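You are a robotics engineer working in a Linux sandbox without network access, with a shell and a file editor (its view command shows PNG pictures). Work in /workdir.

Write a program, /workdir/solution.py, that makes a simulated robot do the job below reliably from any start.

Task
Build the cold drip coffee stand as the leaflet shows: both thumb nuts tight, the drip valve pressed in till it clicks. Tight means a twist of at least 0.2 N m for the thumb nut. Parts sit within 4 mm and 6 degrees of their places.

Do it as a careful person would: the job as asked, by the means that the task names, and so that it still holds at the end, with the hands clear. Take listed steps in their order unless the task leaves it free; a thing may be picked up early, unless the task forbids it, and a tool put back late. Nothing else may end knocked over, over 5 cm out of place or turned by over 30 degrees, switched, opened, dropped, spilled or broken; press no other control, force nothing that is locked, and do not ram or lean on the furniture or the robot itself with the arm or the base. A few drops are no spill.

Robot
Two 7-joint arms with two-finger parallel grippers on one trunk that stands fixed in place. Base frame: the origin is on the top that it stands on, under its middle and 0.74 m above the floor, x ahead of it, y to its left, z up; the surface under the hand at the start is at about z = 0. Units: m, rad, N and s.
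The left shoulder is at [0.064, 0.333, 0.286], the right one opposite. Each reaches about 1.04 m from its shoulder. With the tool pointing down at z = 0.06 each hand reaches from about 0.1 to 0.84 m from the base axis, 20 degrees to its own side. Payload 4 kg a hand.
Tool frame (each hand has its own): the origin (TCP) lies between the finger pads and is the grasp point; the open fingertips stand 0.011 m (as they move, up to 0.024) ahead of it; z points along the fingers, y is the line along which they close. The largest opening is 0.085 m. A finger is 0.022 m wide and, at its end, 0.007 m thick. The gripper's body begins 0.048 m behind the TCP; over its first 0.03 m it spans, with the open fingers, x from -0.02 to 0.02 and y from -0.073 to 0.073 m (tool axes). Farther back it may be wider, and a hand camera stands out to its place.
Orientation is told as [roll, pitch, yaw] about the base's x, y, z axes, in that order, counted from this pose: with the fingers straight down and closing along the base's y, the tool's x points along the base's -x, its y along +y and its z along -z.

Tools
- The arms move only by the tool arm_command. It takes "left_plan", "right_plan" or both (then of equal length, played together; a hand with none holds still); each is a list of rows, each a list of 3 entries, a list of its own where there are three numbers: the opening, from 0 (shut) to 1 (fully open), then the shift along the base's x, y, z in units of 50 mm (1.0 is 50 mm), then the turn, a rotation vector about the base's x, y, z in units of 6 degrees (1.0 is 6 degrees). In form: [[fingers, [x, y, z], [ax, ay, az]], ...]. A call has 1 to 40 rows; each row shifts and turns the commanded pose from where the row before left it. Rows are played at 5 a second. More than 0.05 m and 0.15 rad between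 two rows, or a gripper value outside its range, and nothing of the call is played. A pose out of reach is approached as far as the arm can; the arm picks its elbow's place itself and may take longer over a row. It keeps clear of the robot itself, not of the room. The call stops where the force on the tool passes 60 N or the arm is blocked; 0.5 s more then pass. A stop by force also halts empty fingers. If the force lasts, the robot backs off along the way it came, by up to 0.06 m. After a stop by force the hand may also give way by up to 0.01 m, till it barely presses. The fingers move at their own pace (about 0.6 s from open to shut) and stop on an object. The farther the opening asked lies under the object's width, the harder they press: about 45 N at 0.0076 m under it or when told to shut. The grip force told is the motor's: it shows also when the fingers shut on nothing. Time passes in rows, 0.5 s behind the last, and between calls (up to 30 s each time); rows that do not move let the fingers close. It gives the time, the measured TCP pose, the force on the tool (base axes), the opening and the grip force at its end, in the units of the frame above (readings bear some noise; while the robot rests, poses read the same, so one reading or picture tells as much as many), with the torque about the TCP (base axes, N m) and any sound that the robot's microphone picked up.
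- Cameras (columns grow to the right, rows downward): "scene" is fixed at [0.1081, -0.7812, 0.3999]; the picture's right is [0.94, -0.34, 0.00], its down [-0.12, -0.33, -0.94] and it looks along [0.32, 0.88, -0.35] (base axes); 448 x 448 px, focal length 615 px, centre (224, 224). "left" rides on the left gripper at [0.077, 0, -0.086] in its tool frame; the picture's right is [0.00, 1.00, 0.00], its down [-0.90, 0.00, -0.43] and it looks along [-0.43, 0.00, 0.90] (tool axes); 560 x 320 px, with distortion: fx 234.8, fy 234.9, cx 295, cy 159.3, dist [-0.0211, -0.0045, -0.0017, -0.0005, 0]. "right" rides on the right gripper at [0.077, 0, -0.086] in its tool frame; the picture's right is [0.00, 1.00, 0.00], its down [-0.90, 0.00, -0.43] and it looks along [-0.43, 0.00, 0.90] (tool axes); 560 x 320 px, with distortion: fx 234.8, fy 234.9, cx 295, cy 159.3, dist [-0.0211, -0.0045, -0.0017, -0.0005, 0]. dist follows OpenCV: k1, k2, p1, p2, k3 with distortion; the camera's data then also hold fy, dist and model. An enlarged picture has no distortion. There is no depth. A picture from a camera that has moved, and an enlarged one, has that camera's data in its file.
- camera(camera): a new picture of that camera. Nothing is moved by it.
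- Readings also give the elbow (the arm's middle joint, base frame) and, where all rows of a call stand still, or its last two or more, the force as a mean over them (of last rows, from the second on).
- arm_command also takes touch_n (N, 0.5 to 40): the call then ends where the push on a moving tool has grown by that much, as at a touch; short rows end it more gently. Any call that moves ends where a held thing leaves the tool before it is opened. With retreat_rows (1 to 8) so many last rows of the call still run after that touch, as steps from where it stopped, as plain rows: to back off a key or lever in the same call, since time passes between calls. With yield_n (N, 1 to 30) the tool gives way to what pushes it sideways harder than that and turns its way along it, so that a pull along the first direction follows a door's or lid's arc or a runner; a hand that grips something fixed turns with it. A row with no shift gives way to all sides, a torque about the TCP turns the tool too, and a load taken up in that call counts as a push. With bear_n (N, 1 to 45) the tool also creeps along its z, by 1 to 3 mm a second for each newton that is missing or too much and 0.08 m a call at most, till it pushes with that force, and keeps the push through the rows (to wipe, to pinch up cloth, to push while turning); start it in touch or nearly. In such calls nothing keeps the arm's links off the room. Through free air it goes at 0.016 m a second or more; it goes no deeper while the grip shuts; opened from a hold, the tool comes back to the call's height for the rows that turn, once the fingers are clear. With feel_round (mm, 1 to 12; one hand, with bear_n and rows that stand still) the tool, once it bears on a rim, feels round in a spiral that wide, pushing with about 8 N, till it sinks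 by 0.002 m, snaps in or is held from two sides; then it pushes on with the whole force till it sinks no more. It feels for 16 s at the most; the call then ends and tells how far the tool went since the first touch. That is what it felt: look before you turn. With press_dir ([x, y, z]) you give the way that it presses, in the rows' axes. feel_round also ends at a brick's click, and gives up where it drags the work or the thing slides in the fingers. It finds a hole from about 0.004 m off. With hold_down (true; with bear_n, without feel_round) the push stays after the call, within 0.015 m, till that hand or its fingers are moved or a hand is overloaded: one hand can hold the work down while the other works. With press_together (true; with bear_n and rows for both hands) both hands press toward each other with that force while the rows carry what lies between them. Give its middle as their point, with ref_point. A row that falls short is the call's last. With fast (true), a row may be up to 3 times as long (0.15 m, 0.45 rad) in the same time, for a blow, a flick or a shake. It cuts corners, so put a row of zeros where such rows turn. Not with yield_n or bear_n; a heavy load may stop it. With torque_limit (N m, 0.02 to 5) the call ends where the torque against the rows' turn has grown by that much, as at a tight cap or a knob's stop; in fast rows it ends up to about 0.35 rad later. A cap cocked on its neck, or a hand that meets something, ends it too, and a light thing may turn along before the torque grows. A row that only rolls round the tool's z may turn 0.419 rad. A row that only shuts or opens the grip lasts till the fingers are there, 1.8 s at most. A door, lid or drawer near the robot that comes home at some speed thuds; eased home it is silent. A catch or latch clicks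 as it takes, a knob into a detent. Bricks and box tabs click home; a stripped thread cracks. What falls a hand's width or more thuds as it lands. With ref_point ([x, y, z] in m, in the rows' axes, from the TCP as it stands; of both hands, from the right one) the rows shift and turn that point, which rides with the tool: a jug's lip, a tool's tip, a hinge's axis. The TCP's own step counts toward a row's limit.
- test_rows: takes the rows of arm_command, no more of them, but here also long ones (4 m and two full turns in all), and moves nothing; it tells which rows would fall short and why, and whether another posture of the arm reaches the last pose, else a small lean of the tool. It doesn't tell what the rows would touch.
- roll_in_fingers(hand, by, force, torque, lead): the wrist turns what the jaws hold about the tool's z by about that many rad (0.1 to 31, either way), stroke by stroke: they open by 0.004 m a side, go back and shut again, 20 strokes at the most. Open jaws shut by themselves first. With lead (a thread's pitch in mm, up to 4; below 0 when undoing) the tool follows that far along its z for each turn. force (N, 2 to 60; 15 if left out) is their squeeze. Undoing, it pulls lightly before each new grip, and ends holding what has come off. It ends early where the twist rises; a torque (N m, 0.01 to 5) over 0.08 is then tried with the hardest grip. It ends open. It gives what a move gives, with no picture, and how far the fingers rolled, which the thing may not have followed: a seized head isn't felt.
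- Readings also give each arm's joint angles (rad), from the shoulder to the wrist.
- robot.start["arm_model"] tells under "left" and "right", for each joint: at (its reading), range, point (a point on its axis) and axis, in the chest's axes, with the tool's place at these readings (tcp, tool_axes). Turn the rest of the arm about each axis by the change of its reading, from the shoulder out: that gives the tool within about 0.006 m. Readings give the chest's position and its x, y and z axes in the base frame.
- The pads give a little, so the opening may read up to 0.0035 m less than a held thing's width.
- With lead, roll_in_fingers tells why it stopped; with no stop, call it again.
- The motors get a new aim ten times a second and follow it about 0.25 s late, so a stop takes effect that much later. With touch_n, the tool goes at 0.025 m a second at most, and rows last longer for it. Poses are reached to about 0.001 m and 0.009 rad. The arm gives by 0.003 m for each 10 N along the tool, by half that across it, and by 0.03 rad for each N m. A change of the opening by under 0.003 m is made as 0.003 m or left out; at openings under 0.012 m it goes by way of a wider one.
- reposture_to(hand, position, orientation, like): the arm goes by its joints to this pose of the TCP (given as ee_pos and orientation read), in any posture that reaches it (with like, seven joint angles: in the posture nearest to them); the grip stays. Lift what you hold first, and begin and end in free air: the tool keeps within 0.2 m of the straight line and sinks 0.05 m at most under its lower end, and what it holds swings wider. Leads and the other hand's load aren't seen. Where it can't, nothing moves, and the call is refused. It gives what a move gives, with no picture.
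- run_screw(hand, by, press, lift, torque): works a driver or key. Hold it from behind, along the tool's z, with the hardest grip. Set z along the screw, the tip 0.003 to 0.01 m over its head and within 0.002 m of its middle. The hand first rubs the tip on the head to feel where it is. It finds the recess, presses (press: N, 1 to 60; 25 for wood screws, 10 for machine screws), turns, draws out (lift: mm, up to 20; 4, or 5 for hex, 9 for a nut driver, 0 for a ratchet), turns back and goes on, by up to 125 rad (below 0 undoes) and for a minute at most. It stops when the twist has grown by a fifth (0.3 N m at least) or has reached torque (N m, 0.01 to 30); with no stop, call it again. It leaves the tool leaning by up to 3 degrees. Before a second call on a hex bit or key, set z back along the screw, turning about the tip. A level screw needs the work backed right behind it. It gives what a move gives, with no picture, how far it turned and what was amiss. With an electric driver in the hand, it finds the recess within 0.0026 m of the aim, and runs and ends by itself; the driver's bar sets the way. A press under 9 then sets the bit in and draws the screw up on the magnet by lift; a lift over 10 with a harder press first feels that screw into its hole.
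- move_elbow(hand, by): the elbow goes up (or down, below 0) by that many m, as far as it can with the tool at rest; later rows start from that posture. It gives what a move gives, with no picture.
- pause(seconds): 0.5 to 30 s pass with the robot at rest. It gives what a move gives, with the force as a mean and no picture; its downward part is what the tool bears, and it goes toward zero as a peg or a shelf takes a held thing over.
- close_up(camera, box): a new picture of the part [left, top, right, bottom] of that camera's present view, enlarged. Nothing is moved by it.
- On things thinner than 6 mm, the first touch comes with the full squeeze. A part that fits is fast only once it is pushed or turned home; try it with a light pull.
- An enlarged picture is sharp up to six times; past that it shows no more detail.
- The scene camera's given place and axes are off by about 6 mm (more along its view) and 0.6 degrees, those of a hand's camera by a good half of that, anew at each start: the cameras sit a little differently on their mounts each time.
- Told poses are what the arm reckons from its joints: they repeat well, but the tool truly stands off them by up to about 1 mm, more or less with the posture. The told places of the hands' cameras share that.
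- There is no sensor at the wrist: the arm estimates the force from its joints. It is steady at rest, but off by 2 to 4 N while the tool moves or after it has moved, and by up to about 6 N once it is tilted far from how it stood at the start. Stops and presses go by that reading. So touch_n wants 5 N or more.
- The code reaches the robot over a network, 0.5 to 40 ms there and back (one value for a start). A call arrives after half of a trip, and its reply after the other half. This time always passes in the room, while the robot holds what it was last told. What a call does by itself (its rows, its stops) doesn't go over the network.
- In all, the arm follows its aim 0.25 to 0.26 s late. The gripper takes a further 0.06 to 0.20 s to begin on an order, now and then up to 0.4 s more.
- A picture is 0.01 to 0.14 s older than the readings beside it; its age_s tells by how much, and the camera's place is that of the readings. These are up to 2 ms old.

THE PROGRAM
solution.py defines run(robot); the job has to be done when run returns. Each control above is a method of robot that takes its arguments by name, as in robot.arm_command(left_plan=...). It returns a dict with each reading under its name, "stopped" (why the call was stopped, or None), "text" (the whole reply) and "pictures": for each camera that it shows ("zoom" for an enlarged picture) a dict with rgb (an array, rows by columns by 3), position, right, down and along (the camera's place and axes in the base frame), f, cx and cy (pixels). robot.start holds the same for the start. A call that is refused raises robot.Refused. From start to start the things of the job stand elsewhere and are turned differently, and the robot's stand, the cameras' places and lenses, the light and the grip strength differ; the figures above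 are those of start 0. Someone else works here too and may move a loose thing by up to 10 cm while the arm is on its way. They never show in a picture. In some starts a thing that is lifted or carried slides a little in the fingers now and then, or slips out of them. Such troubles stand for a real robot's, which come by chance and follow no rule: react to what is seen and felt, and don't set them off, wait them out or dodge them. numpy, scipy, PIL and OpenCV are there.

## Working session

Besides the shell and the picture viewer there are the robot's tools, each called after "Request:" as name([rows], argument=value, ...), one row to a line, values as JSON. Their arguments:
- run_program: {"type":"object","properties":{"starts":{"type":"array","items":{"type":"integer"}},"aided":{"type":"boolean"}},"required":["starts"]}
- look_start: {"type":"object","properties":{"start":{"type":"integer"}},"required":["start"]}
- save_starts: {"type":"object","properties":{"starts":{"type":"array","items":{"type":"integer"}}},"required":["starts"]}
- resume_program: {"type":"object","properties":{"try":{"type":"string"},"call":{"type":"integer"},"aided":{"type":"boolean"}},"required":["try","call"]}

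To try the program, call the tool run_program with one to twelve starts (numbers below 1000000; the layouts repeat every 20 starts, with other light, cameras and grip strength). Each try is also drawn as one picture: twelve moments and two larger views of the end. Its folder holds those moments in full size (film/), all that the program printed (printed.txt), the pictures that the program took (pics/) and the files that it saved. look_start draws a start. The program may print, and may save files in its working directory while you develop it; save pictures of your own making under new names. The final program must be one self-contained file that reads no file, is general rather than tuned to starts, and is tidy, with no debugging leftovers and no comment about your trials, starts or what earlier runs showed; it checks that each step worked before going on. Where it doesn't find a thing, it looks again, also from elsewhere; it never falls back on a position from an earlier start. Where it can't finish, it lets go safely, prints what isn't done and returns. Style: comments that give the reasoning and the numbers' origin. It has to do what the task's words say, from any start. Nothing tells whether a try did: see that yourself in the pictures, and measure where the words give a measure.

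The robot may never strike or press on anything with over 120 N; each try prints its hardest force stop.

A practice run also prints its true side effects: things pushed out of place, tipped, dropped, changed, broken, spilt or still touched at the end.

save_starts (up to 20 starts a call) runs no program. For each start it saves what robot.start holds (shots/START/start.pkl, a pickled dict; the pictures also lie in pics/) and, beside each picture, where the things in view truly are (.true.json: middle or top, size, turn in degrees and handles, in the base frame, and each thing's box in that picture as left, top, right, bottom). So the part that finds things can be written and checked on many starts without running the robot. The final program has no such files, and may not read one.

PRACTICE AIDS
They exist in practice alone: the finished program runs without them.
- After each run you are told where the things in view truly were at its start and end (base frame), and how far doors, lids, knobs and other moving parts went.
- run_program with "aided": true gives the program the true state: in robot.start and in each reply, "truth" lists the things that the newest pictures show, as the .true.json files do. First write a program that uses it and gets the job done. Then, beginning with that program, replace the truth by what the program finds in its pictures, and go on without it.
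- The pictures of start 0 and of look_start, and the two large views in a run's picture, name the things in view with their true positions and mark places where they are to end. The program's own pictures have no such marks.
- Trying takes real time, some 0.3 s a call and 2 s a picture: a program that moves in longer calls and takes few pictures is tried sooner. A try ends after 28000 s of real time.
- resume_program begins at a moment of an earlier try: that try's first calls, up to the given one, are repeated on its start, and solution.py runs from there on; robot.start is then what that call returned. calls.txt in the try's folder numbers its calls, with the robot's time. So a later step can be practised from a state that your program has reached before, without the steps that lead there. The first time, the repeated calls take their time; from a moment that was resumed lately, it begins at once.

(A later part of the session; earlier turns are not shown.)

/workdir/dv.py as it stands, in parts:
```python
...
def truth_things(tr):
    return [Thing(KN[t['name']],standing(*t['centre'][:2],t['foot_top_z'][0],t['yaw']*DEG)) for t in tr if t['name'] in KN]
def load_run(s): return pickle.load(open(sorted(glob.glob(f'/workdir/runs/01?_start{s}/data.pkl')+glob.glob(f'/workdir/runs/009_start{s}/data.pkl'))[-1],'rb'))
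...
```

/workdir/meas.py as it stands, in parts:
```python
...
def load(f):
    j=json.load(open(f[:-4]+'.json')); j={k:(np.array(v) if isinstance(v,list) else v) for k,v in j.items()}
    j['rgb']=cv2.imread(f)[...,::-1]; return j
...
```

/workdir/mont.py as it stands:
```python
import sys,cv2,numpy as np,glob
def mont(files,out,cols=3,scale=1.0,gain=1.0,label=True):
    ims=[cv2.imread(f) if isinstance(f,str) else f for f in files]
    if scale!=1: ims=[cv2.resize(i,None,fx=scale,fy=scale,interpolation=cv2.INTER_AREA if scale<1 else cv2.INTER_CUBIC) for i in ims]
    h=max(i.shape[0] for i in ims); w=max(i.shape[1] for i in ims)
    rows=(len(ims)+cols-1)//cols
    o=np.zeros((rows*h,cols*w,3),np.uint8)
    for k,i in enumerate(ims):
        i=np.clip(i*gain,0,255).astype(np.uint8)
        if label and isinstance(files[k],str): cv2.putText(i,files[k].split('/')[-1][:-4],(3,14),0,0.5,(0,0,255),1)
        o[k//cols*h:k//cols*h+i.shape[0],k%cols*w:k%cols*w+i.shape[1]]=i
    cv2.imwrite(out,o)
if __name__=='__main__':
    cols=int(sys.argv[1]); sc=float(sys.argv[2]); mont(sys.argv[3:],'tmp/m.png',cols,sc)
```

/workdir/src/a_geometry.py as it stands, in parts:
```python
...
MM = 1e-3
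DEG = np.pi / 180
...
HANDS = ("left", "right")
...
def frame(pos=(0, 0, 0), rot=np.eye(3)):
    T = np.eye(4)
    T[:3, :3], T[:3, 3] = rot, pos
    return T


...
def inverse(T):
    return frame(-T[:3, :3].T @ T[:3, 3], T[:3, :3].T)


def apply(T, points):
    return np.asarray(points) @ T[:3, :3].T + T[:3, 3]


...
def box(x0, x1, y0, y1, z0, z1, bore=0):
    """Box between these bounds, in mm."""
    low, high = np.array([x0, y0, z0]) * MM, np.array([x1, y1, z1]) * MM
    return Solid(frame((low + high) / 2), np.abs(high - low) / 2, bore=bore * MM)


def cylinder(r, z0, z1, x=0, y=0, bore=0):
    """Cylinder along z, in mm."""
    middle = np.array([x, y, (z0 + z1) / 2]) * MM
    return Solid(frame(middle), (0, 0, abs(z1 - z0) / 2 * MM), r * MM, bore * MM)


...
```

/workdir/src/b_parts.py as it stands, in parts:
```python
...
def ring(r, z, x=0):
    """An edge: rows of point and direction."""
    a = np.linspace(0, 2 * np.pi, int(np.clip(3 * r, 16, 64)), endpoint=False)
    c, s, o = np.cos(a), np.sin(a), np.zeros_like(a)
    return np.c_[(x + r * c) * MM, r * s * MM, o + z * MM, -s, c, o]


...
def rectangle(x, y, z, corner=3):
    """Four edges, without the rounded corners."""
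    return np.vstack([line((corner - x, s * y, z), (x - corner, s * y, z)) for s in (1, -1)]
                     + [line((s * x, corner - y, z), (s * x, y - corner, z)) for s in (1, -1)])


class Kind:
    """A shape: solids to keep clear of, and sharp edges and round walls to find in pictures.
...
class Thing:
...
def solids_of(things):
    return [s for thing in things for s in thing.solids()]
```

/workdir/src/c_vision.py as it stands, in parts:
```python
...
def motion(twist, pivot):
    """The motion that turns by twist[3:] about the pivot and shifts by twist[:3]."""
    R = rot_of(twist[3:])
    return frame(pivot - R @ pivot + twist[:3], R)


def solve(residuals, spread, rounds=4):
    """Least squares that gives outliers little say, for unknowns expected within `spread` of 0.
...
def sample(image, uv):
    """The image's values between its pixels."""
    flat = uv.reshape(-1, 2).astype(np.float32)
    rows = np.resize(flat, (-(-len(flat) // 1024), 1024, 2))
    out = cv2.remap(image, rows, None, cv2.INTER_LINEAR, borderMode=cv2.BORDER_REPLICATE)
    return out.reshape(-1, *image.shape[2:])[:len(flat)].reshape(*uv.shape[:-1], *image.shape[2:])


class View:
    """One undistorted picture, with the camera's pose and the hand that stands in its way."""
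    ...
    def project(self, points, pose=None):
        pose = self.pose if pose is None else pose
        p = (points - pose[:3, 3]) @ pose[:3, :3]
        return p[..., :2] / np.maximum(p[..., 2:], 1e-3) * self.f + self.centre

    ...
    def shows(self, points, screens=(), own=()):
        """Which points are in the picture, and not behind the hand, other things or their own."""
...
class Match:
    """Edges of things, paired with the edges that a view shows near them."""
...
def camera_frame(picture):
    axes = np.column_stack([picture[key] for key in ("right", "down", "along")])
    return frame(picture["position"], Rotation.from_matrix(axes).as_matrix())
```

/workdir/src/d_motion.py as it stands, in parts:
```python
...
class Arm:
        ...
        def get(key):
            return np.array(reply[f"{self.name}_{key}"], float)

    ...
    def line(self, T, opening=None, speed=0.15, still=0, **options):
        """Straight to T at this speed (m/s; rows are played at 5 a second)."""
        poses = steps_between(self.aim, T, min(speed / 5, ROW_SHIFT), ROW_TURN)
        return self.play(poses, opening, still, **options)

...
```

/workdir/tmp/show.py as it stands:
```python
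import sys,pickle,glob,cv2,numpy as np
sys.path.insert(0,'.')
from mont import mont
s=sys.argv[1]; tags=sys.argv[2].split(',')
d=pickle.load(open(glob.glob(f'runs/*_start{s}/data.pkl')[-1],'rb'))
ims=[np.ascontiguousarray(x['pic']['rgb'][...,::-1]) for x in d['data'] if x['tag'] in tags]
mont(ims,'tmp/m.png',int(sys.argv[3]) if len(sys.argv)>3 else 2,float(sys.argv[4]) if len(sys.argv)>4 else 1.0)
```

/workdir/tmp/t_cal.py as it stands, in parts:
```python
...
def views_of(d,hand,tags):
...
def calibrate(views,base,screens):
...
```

View /workdir/tmp/m.png

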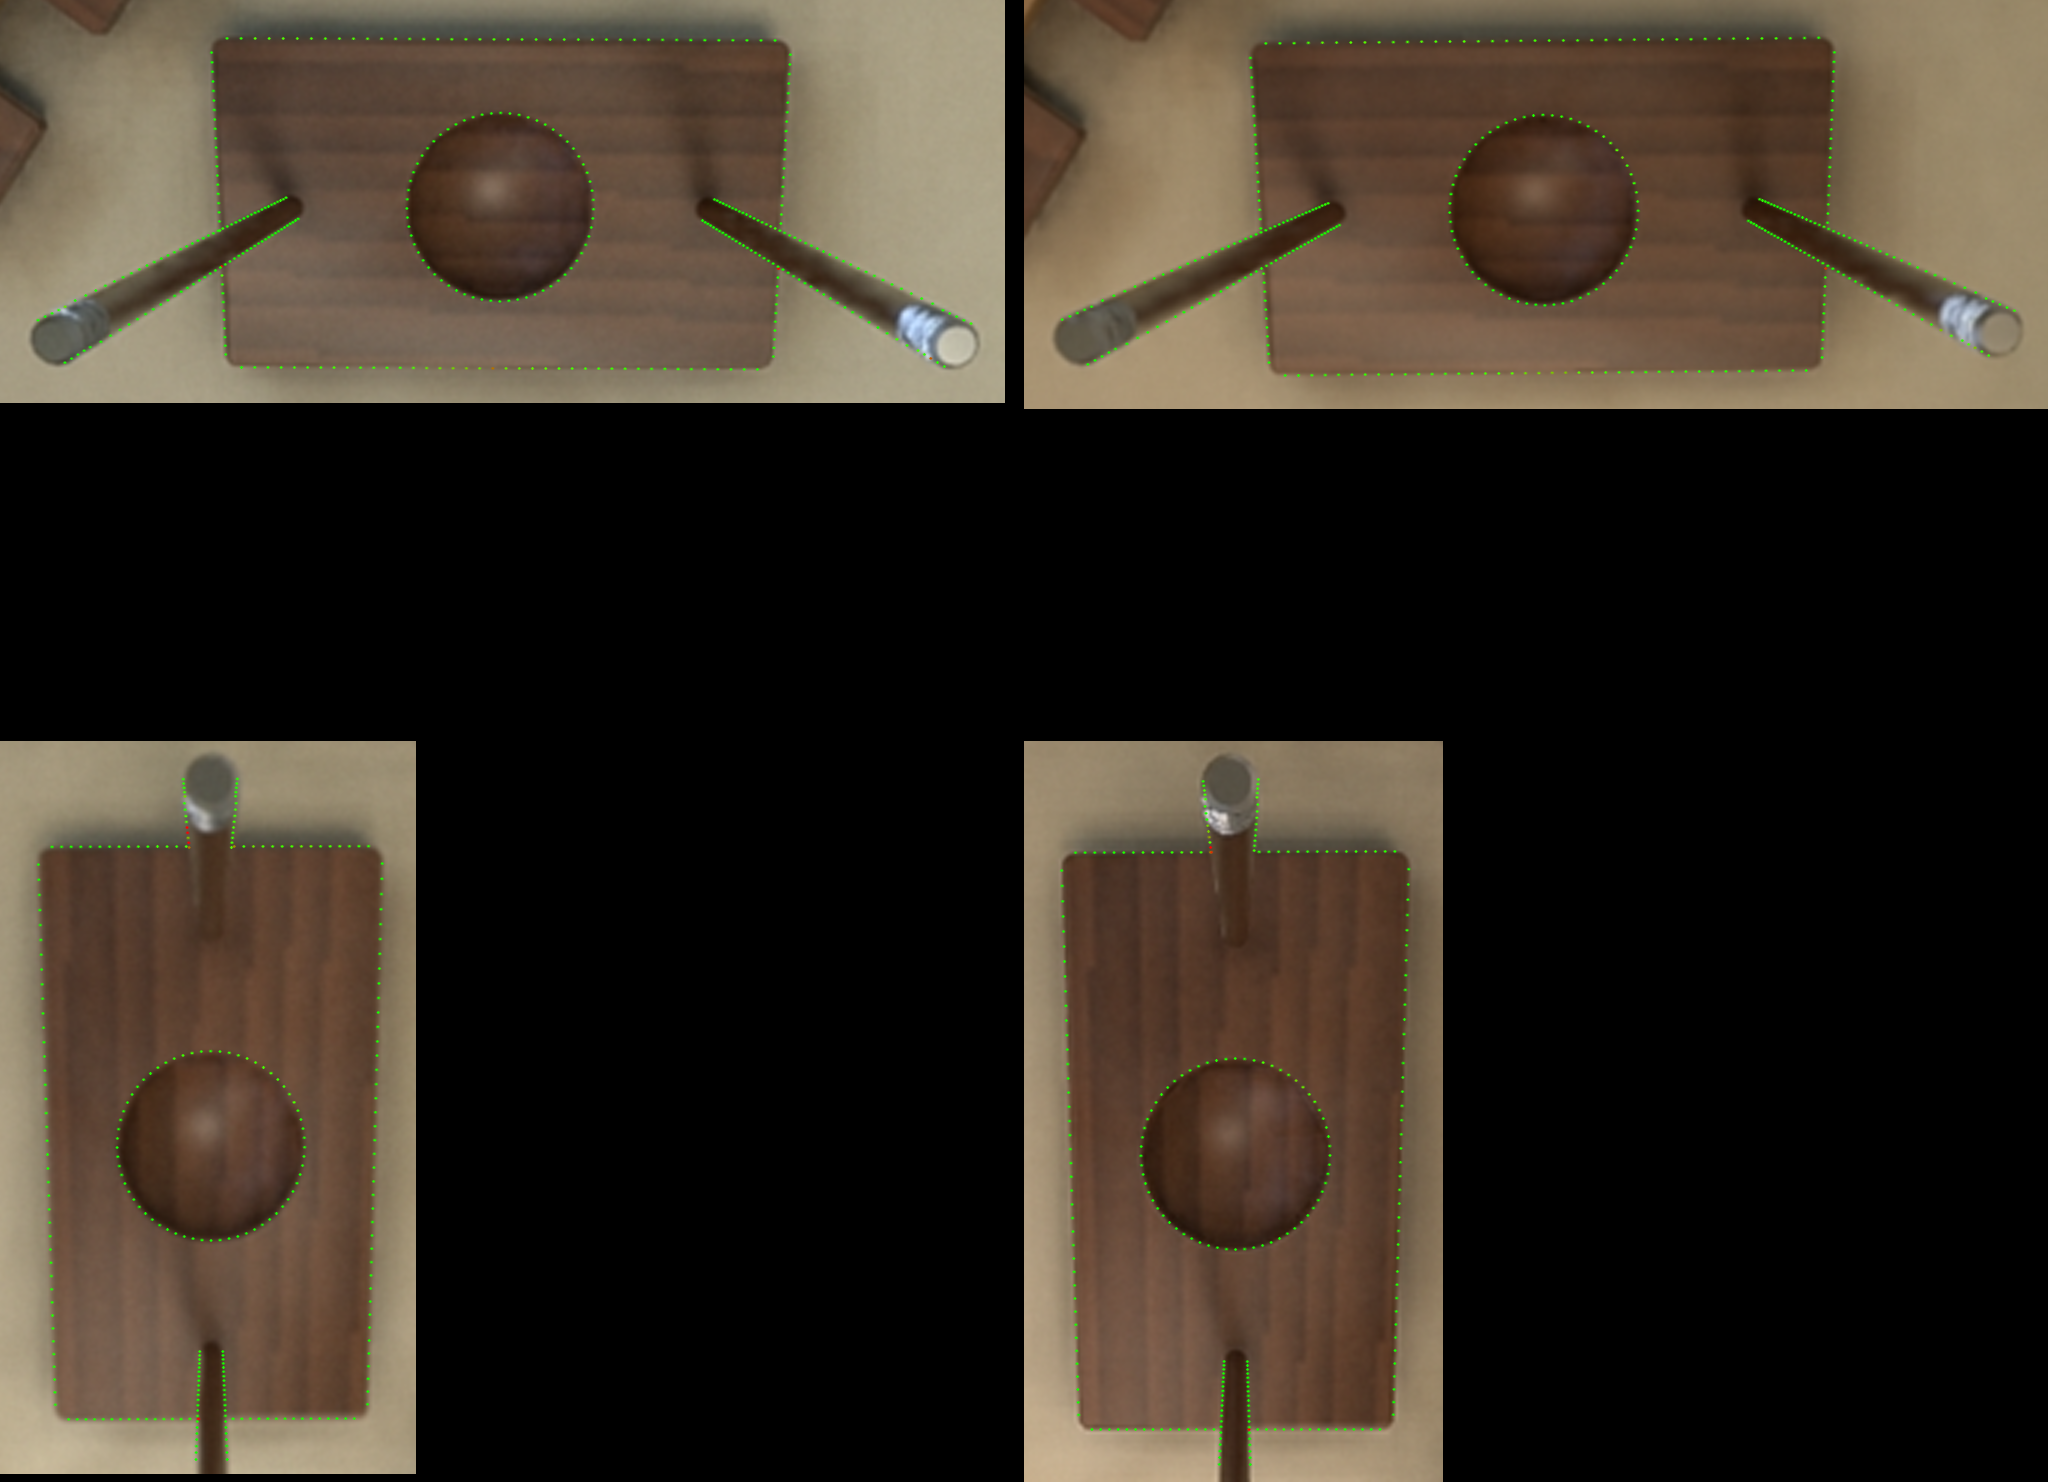

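```bash
cd /workdir && cat > tmp/t_cal2.py <<'E'
exec(open('/workdir/tmp/t_cal.py').read().split("if __name__")[0])
def mk(q):
    hx,hy,zt,rr,rt,rw,rth=q
    return Kind("base",[box(-95, 95, -55, 55, 4, 16)]+[cylinder(3.3, 18, 263, x) for x in (70,-70)],
      [rectangle(hx,hy,zt),ring(rr,zt),ring(rt,263.3,70),ring(rt,263.3,-70)],[(rw,20,rw,246,x) for x in (70,-70)]+[(rth,247,rth,263,x) for x in (70,-70)])
q0=np.array([95,55,18,31.5,3.7,4,3.8])
out=[]
for s in range(24,40):
    d=load_run(s); th=truth_things(d['truth']); base=Thing(mk(q0),th[0].pose)
    for hand in HANDS:
        vs,M=views_of(d,hand,('cal',))
        if len(vs)<3: continue
        p,err,ms,r=calibrate(vs,base,solids_of(th[1:]))
        B=motion(np.array([p[6],p[7],0,0,0,p[8]]),base.pose[:3,3])@base.pose
        for v in vs: v.pose=v.pose@motion(p[:6],np.zeros(3))
        ms=[Match(v,[Thing(base.kind,B)],solids_of(th[1:]),0.8*MM) for v in vs]
        # labels by geometry
        def deform(P,dq):
            L=apply(inverse(B),P)/MM; L=L.copy()
            plate=(abs(L[:,2]-18)<0.01); rad=np.hypot(L[:,0],L[:,1]); rec=plate&(rad<33); pl=plate&~rec
            ex=pl&(abs(abs(L[:,0])-95)<0.01); ey=pl&(abs(abs(L[:,1])-55)<0.01)
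            L[ex,0]+=np.sign(L[ex,0])*dq[0]; L[ey,1]+=np.sign(L[ey,1])*dq[1]; L[plate,2]+=dq[2]
            L[rec,:2]*=1+dq[3]/31.5
            for m,k,r in ((abs(L[:,2]-263.3)<0.01,4,3.7),((L[:,2]>20)&(L[:,2]<246),5,4),((L[:,2]>246.5)&(L[:,2]<263),6,3.8)):
                c=np.c_[np.sign(L[m,0])*70,np.zeros(m.sum())]; L[m,:2]=c+(L[m,:2]-c)*(1+dq[k]/r)
            return apply(B,L*MM)
        def res(x):
            E=motion(x[:6],np.zeros(3)); Bm=motion(np.array([x[6],x[7],0,0,0,x[8]]),B[:3,3])
            return np.concatenate([((m.view.project(apply(motion(np.r_[x[16+3*i:19+3*i],0,0,0],B[:3,3])@Bm,deform(m.points,x[9:16])),m.view.pose@E)-m.found)*m.normals).sum(1)*m.weight for i,m in enumerate(ms)])
        x,e=solve(res,np.r_[[3*MM]*3,[0.35*DEG]*3,10*MM,10*MM,3*DEG,[1,1,3,1,1,1,1],[0.1*MM]*(3*len(vs))],6)
        out.append(np.r_[q0+x[9:16],(p[:6]+x[:6])/MM,np.median(abs(res(x)))])
        print(s,hand,out[-1],e[9:12])
out=np.array(out); print(out.mean(0),out.std(0),sep='\n')
E
python3 tmp/t_cal2.py | tail -14
```

```text
33 right [95.261 55.546 18.439 31.177  3.386  3.564  3.711  3.771 -0.417 -6.307  3.368  4.09   0.66   0.422] [0.181 0.112 0.886]
34 left [95.963 55.853 16.092 31.516  3.585  3.73   3.778 -3.198 -0.525  8.701 -5.302 -3.044 -1.397  0.449] [0.189 0.12  0.871]
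34 right [95.    55.285 20.785 31.087  3.232  3.978  3.918 -0.448 -1.436 -2.641 -6.897 -5.332 -5.382  0.488] [0.173 0.137 0.804]
35 left [94.988 54.766 19.217 31.172  3.576  3.566  3.736 -1.982 -0.853 -3.899  6.499 -1.376 -1.494  0.452] [0.188 0.116 0.905]
35 right [95.315 55.    18.049 31.316  3.269  3.657  3.866 -2.261  0.518 -0.868 -2.304 -1.86  -0.048  0.465] [0.193 0.119 0.918]
36 left [95.094 55.251 18.851 31.213  3.224  3.608  3.954 -0.27  -2.402 -1.335  2.331  1.806 -0.558  0.422] [0.174 0.106 0.837]
36 right [94.962 55.133 19.587 31.219  3.313  3.702  3.902  0.428 -3.603 -0.347  2.603  1.42   0.134  0.395] [0.166 0.101 0.799]
37 left [95.544 55.557 18.073 31.321  3.214  3.645  3.891 -0.221  0.565  2.937 -1.095  5.189  1.513  0.377] [0.184 0.117 0.864]
37 right [95.619 55.624 17.487 31.369  3.343  3.756  3.939  1.521 -1.05  -2.086 -0.     4.287  2.776  0.352] [0.169 0.107 0.818]
38 left [94.666 54.891 21.382 31.085  3.198  3.985  3.807  2.166 -1.444 -0.132 -1.097  3.349 -0.115  0.513] [0.191 0.142 0.884]
38 right [94.676 54.833 21.094 31.023  3.346  3.987  3.729  0.145  0.496 -1.713  4.572  3.881  1.389  0.521] [0.204 0.152 0.955]
39 left [94.901 54.988 19.609 31.125  3.283  3.59   3.899 -0.731 -1.562  1.654  2.812 -3.092  0.237  0.387] [0.178 0.108 0.838]
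[95.118 55.204 19.379 31.194  3.357  3.769  3.853  0.337 -0.356  0.637 -1.066  0.565  0.019  0.482]
[0.285 0.297 1.279 0.127 0.122 0.152 0.104 1.75  1.747 3.859 3.649 3.294 1.786 0.103]
```

```bash
cd /workdir && python3 - <<'E'
import pickle,glob
seen={}
for f in sorted(glob.glob('runs/0*_start*/data.pkl')):
    d=pickle.load(open(f,'rb')); s=int(f.split('start')[1].split('/')[0])
    for x in d['data']:
        for t in x['truth'] or []:
            if t['name'] in ('leaflet','peg holder','shelf rest','valve holder'): seen.setdefault(t['name'],{})[s]=t
    seen.setdefault('valve',{})[s]=[t for t in d['truth'] if t['name']=='drip valve'][0]
for n,v in seen.items():
    print(n,len(v),list(v.values())[0])
for s,t in sorted(seen['leaflet'].items()): print(s,t['centre'],t['size'],t['yaw'],'| valve',seen['valve'][s]['centre'],seen['valve'][s]['yaw'],seen['valve holder'].get(s,{}).get('centre'),seen['valve holder'].get(s,{}).get('yaw'))
E
python3 tmp/show.py 33 wide,zoom 2 1.5
```

```text
valve 20 {'name': 'drip valve', 'centre': [0.488, -0.019, 0.066], 'size': [0.022, 0.022, 0.122], 'yaw': -90.0, 'tilt': 1, 'foot_top_z': [0.005, 0.127]}
shelf rest 2 {'name': 'shelf rest', 'centre': [0.394, 0.304, 0.006], 'size': [0.102, 0.15, 0.012], 'yaw': -72.0, 'tilt': 0, 'foot_top_z': [0.0, 0.012]}
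valve holder 2 {'name': 'valve holder', 'centre': [0.387, -0.108, 0.016], 'size': [0.056, 0.056, 0.032], 'yaw': -72.0, 'tilt': 0, 'foot_top_z': [0.0, 0.032]}
leaflet 2 {'name': 'leaflet', 'centre': [0.675, -0.034, 0.133], 'size': [0.42, 0.193, 0.265], 'yaw': -85.0, 'tilt': 0, 'foot_top_z': [0.0, 0.265]}
29 [0.675, -0.034, 0.133] [0.42, 0.193, 0.265] -85.0 | valve [0.388, -0.109, 0.066] -72.0 [0.387, -0.108, 0.016] -72.0
39 [0.676, 0.068, 0.133] [0.42, 0.193, 0.265] -92.0 | valve [0.5, -0.047, 0.066] -90.0 [0.499, -0.046, 0.016] -90.0
```

View /workdir/tmp/m.png

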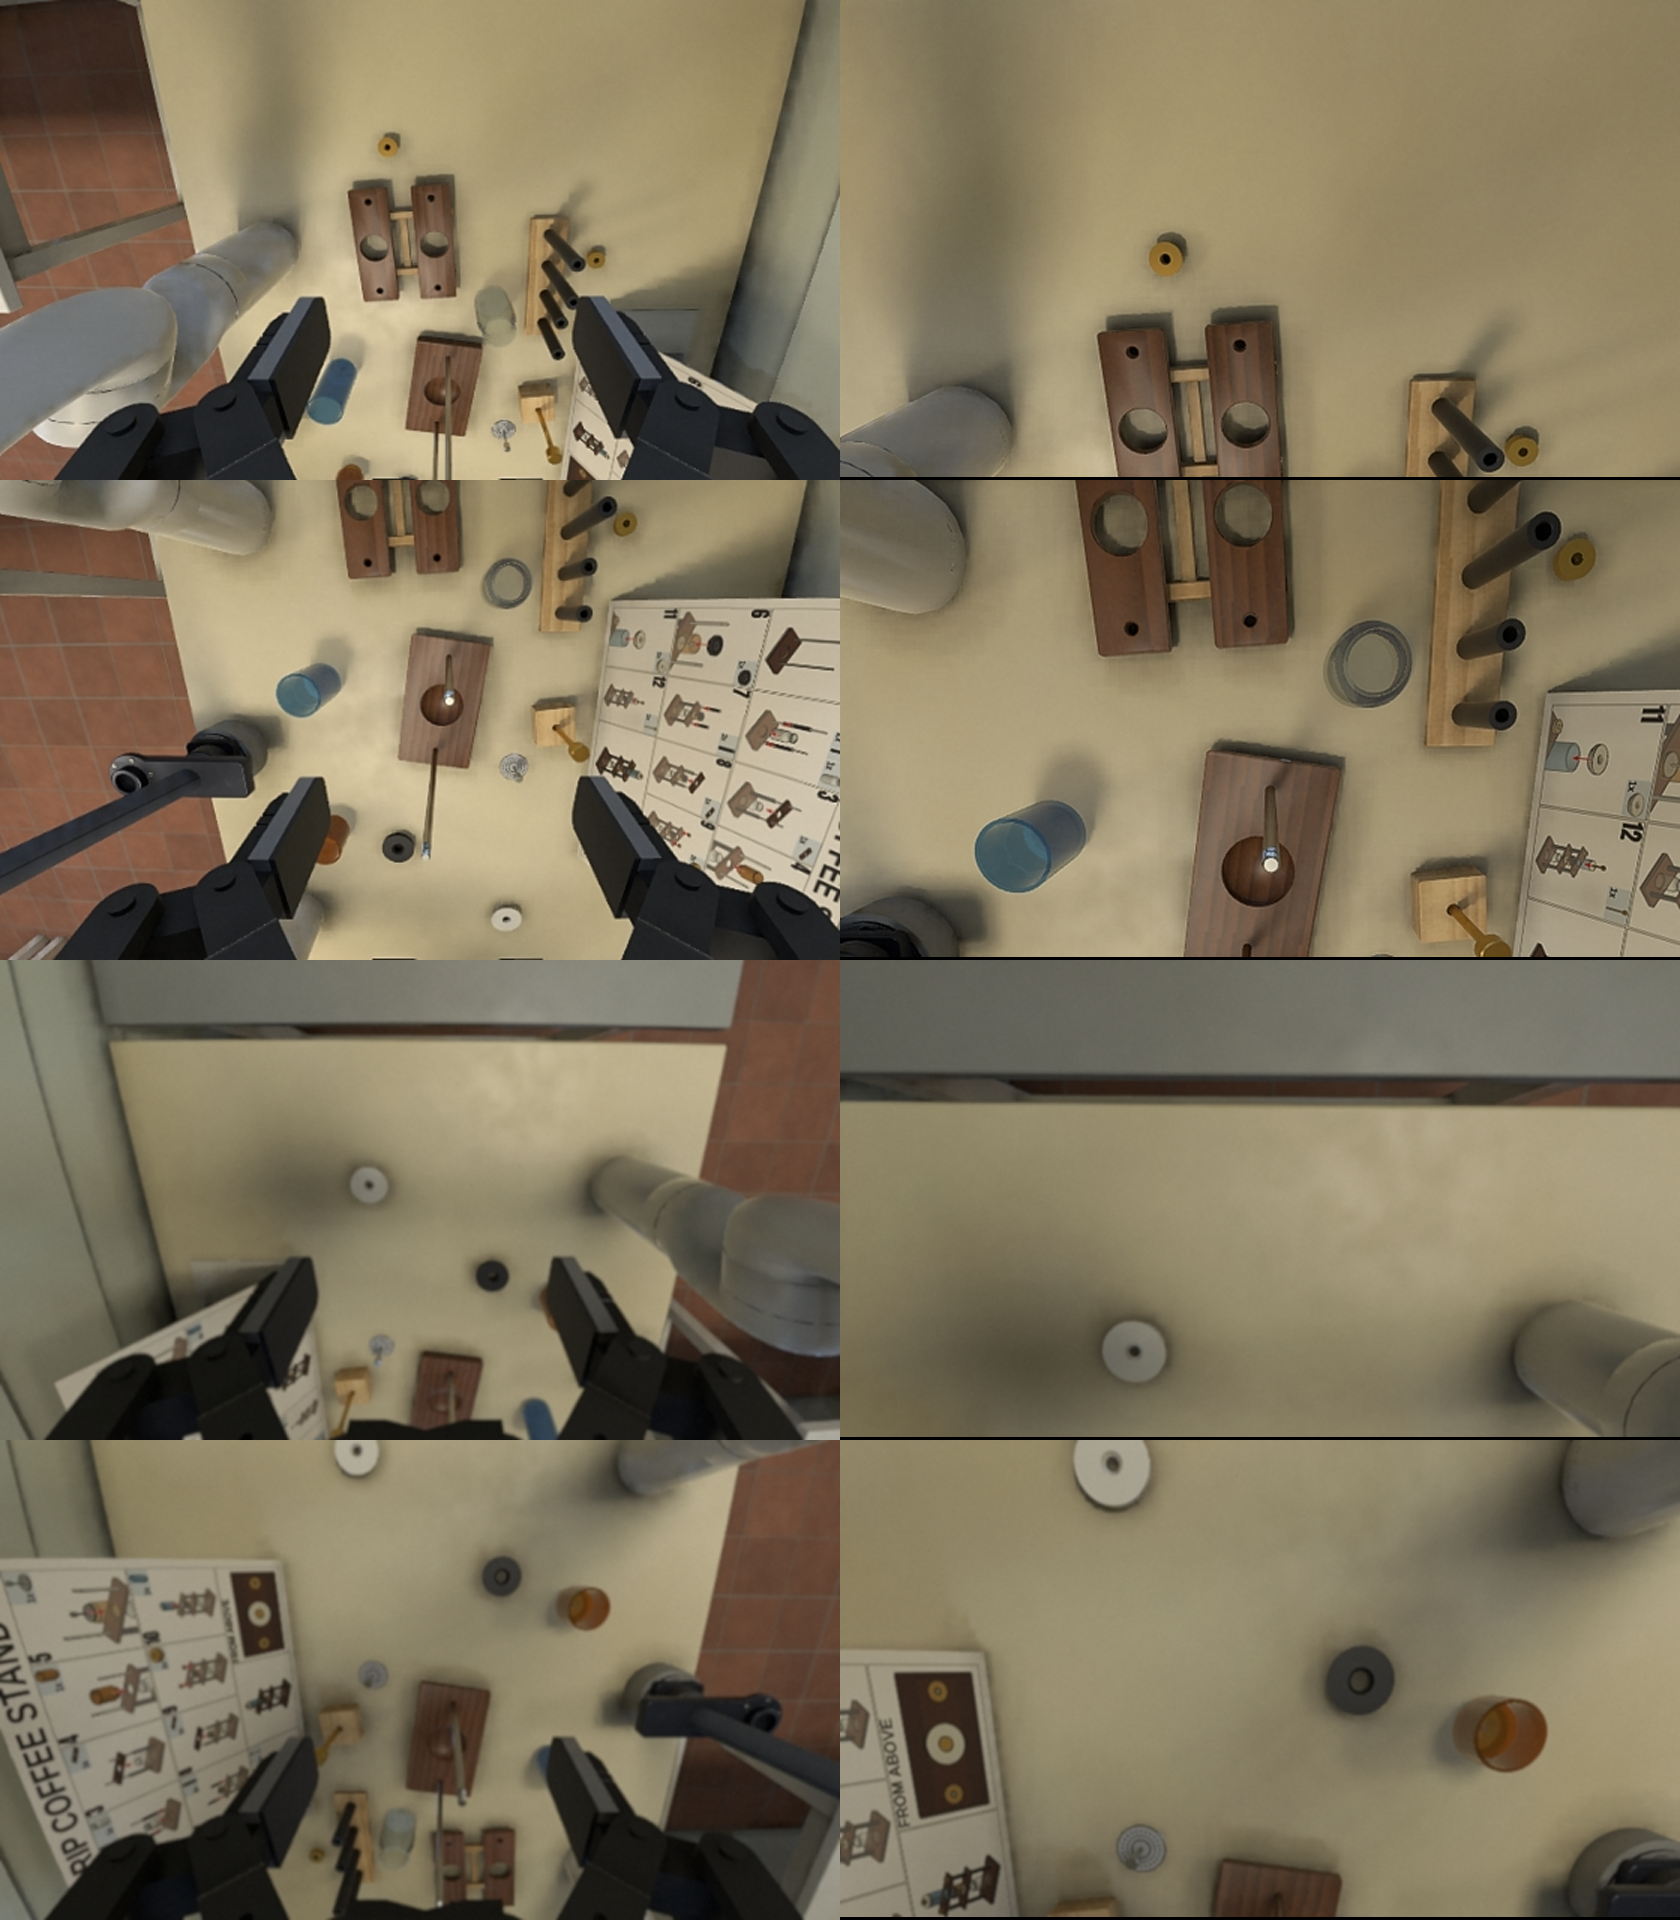

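```bash
cd /workdir && cat >> dv.py <<'E'
def views_of(d,hand,tags):
    xs=[x for x in d['data'] if x['hand']==hand]
    mounts=[inverse(x['pose'])@camera_frame(x['pic']) for x in xs]
    M=frame([0.077,0,-0.086],Rotation.from_matrix([m[:3,:3] for m in mounts]).mean().as_matrix())
    out=[]
    for x in xs:
        if x['tag'] in tags:
            pic=dict(x['pic'])
            if 'dist' in pic:
                K=np.array([[pic['f'],0,pic['cx']],[0,pic['f'],pic['cy']],[0,0,1]])
                pic['rgb']=cv2.undistort(pic['rgb'],K,np.array(pic['dist']))
            tool=frame(x['pose'][:3,3],camera_frame(pic)[:3,:3]@M[:3,:3].T)
            out.append(View(pic,tool@M,tool,0.085)); out[-1].tag=x['tag']; out[-1].name=hand
    return out,M
def plot(sets,lims,size=700,labels=None):
    im=np.full((size,size,3),255,np.uint8)
    def px(p): return ((p[:,0]-lims[0])/(lims[1]-lims[0])*size).astype(int),(size-(p[:,1]-lims[2])/(lims[3]-lims[2])*size).astype(int)
    for t in np.arange(-4,4,0.5):
        x,y=px(np.array([[t,t]])); cv2.line(im,(x[0],0),(x[0],size),(220,220,220)); cv2.line(im,(0,y[0]),(size,y[0]),(220,220,220))
        cv2.putText(im,str(t),(x[0],size-3),0,0.4,(0,0,0)); cv2.putText(im,str(t),(2,y[0]),0,0.4,(0,0,0))
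    for p,c in sets:
        for x,y in zip(*px(p)): cv2.circle(im,(int(x),int(y)),2,c,-1)
    return im
E
cat > tmp/t_col.py <<'E'
exec(open('/workdir/dv.py').read())
def disc(r0,r1,z):
    g=np.array(list(itertools.product(np.linspace(-r1,r1,11),repeat=2))); r=np.hypot(*g.T); g=g[(r<=r1)&(r>=r0)]
    return np.c_[g,np.full(len(g),z)]*MM
def rect(hx,hy,z,hole=0):
    g=np.array(list(itertools.product(np.linspace(-hx,hx,15),np.linspace(-hy,hy,6)))); g=g[np.hypot(*g.T)>hole]
    return np.c_[g,np.full(len(g),z)]*MM
CORE={BASE:rect(85,45,19),SHELF:rect(60,20,10,30),LONG:disc(0,4,80),SHORT:disc(0,4,60),JUG:disc(0,22,40),CUP:disc(0,22,40),TANK:disc(0,22,60),FILTER:disc(6,18,2),CUP_LID:disc(14,22,15),TANK_LID:disc(12,22,15),NUT:disc(6,10,13),VALVE:disc(0,6,118)}
S={}
for s in range(24,40):
    d=load_run(s); th=truth_things(d['truth'])
    for hand in HANDS:
        vs,M=views_of(d,hand,('wide','zoom','cal'))
        for v in vs:
            g=np.array([(x,y,0) for x in np.arange(0.08,0.6,0.015) for y in np.arange(-0.6,0.7,0.015)])
            g=g[v.shows(g)]
            lg=np.log(v.smooth+8)
            tab=np.median(sample(lg,v.project(g)),0)
            def feat(P):
                c=sample(lg,v.project(P))-tab
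                return np.c_[c.mean(1),c[:,0]-c[:,1],c[:,1]-c[:,2]]
            free=g[v.shows(g,solids_of(th)+[cylinder(60,0,400,60,330),cylinder(60,0,400,60,-330),box(500,800,-400,400,0,265)])]
            S.setdefault('table',[]).extend(feat(free[::40]))
            S.setdefault('tabcol',[]).append(np.exp(tab)-8)
            for t in th:
                P=apply(t.pose,CORE[t.kind]); ok=v.shows(P,solids_of([o for o in th if o is not t]))
                if ok.mean()>0.8: S.setdefault(t.kind.name,[]).append(np.median(feat(P[ok]),0))
for k,v in S.items():
    v=np.array(v); print(f'{k:14s}',len(v),np.median(v,0),np.percentile(v,2,axis=0),np.percentile(v,98,axis=0))
C={'table':(150,220,230),'base':(40,60,120),'shelf':(60,90,160),'long sleeve':(0,0,0),'short sleeve':(0,0,0),'jug':(0,200,0),'grounds cup':(0,120,255),'water tank':(255,100,0),'filter':(255,0,255),'cup lid':(90,90,90),'tank lid':(255,220,0),'thumb nut':(0,200,200),'drip valve':(0,0,255)}
a=plot([(np.array(S[k])[:,[1,2]],c) for k,c in C.items()],(-0.7,0.9,-0.8,1.3),900)
b=plot([(np.array(S[k])[:,[0,2]],c) for k,c in C.items()],(-2,0.8,-0.8,1.3),900)
cv2.imwrite('tmp/m.png',np.hstack([a,b]))
E
python3 tmp/t_col.py
```

```text
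table          4107 [ 0.035 -0.001 -0.003] [-0.755 -0.047 -0.112] [0.258 0.125 0.116]
tabcol         247 [150.727 141.197 113.07 ] [112.066 105.556  82.099] [194.714 180.173 148.007]
shelf          88 [-0.619  0.215  0.024] [-0.953  0.106 -0.082] [-0.229  0.269  0.086]
short sleeve   160 [-1.169  0.008 -0.041] [-1.574 -0.08  -0.2  ] [-0.848  0.062  0.036]
filter         117 [-0.059 -0.053 -0.159] [-0.296 -0.067 -0.183] [ 0.408 -0.031 -0.114]
thumb nut      96 [-0.492  0.132  0.456] [-0.752  0.011  0.118] [0.147 0.159 0.543]
base           165 [-0.655  0.222  0.038] [-0.851  0.136 -0.038] [-0.359  0.26   0.092]
long sleeve    75 [-1.093  0.013 -0.033] [-1.723 -0.054 -0.166] [-0.785  0.06   0.019]
jug            110 [-0.159 -0.047 -0.022] [-0.296 -0.074 -0.068] [-0.02  -0.025  0.01 ]
water tank     76 [-0.45  -0.261 -0.261] [-0.687 -0.345 -0.38 ] [-0.242 -0.188 -0.202]
grounds cup    66 [-0.776  0.308  0.416] [-0.893  0.245  0.291] [-0.555  0.407  0.634]
cup lid        54 [-0.951 -0.038 -0.139] [-1.372 -0.056 -0.17 ] [-0.513 -0.021 -0.083]
tank lid       66 [ 0.184 -0.04  -0.126] [-0.102 -0.058 -0.149] [ 0.337 -0.018 -0.088]
drip valve     78 [-0.567  0.168  0.567] [-0.787  0.062  0.231] [0.073 0.205 0.633]
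```

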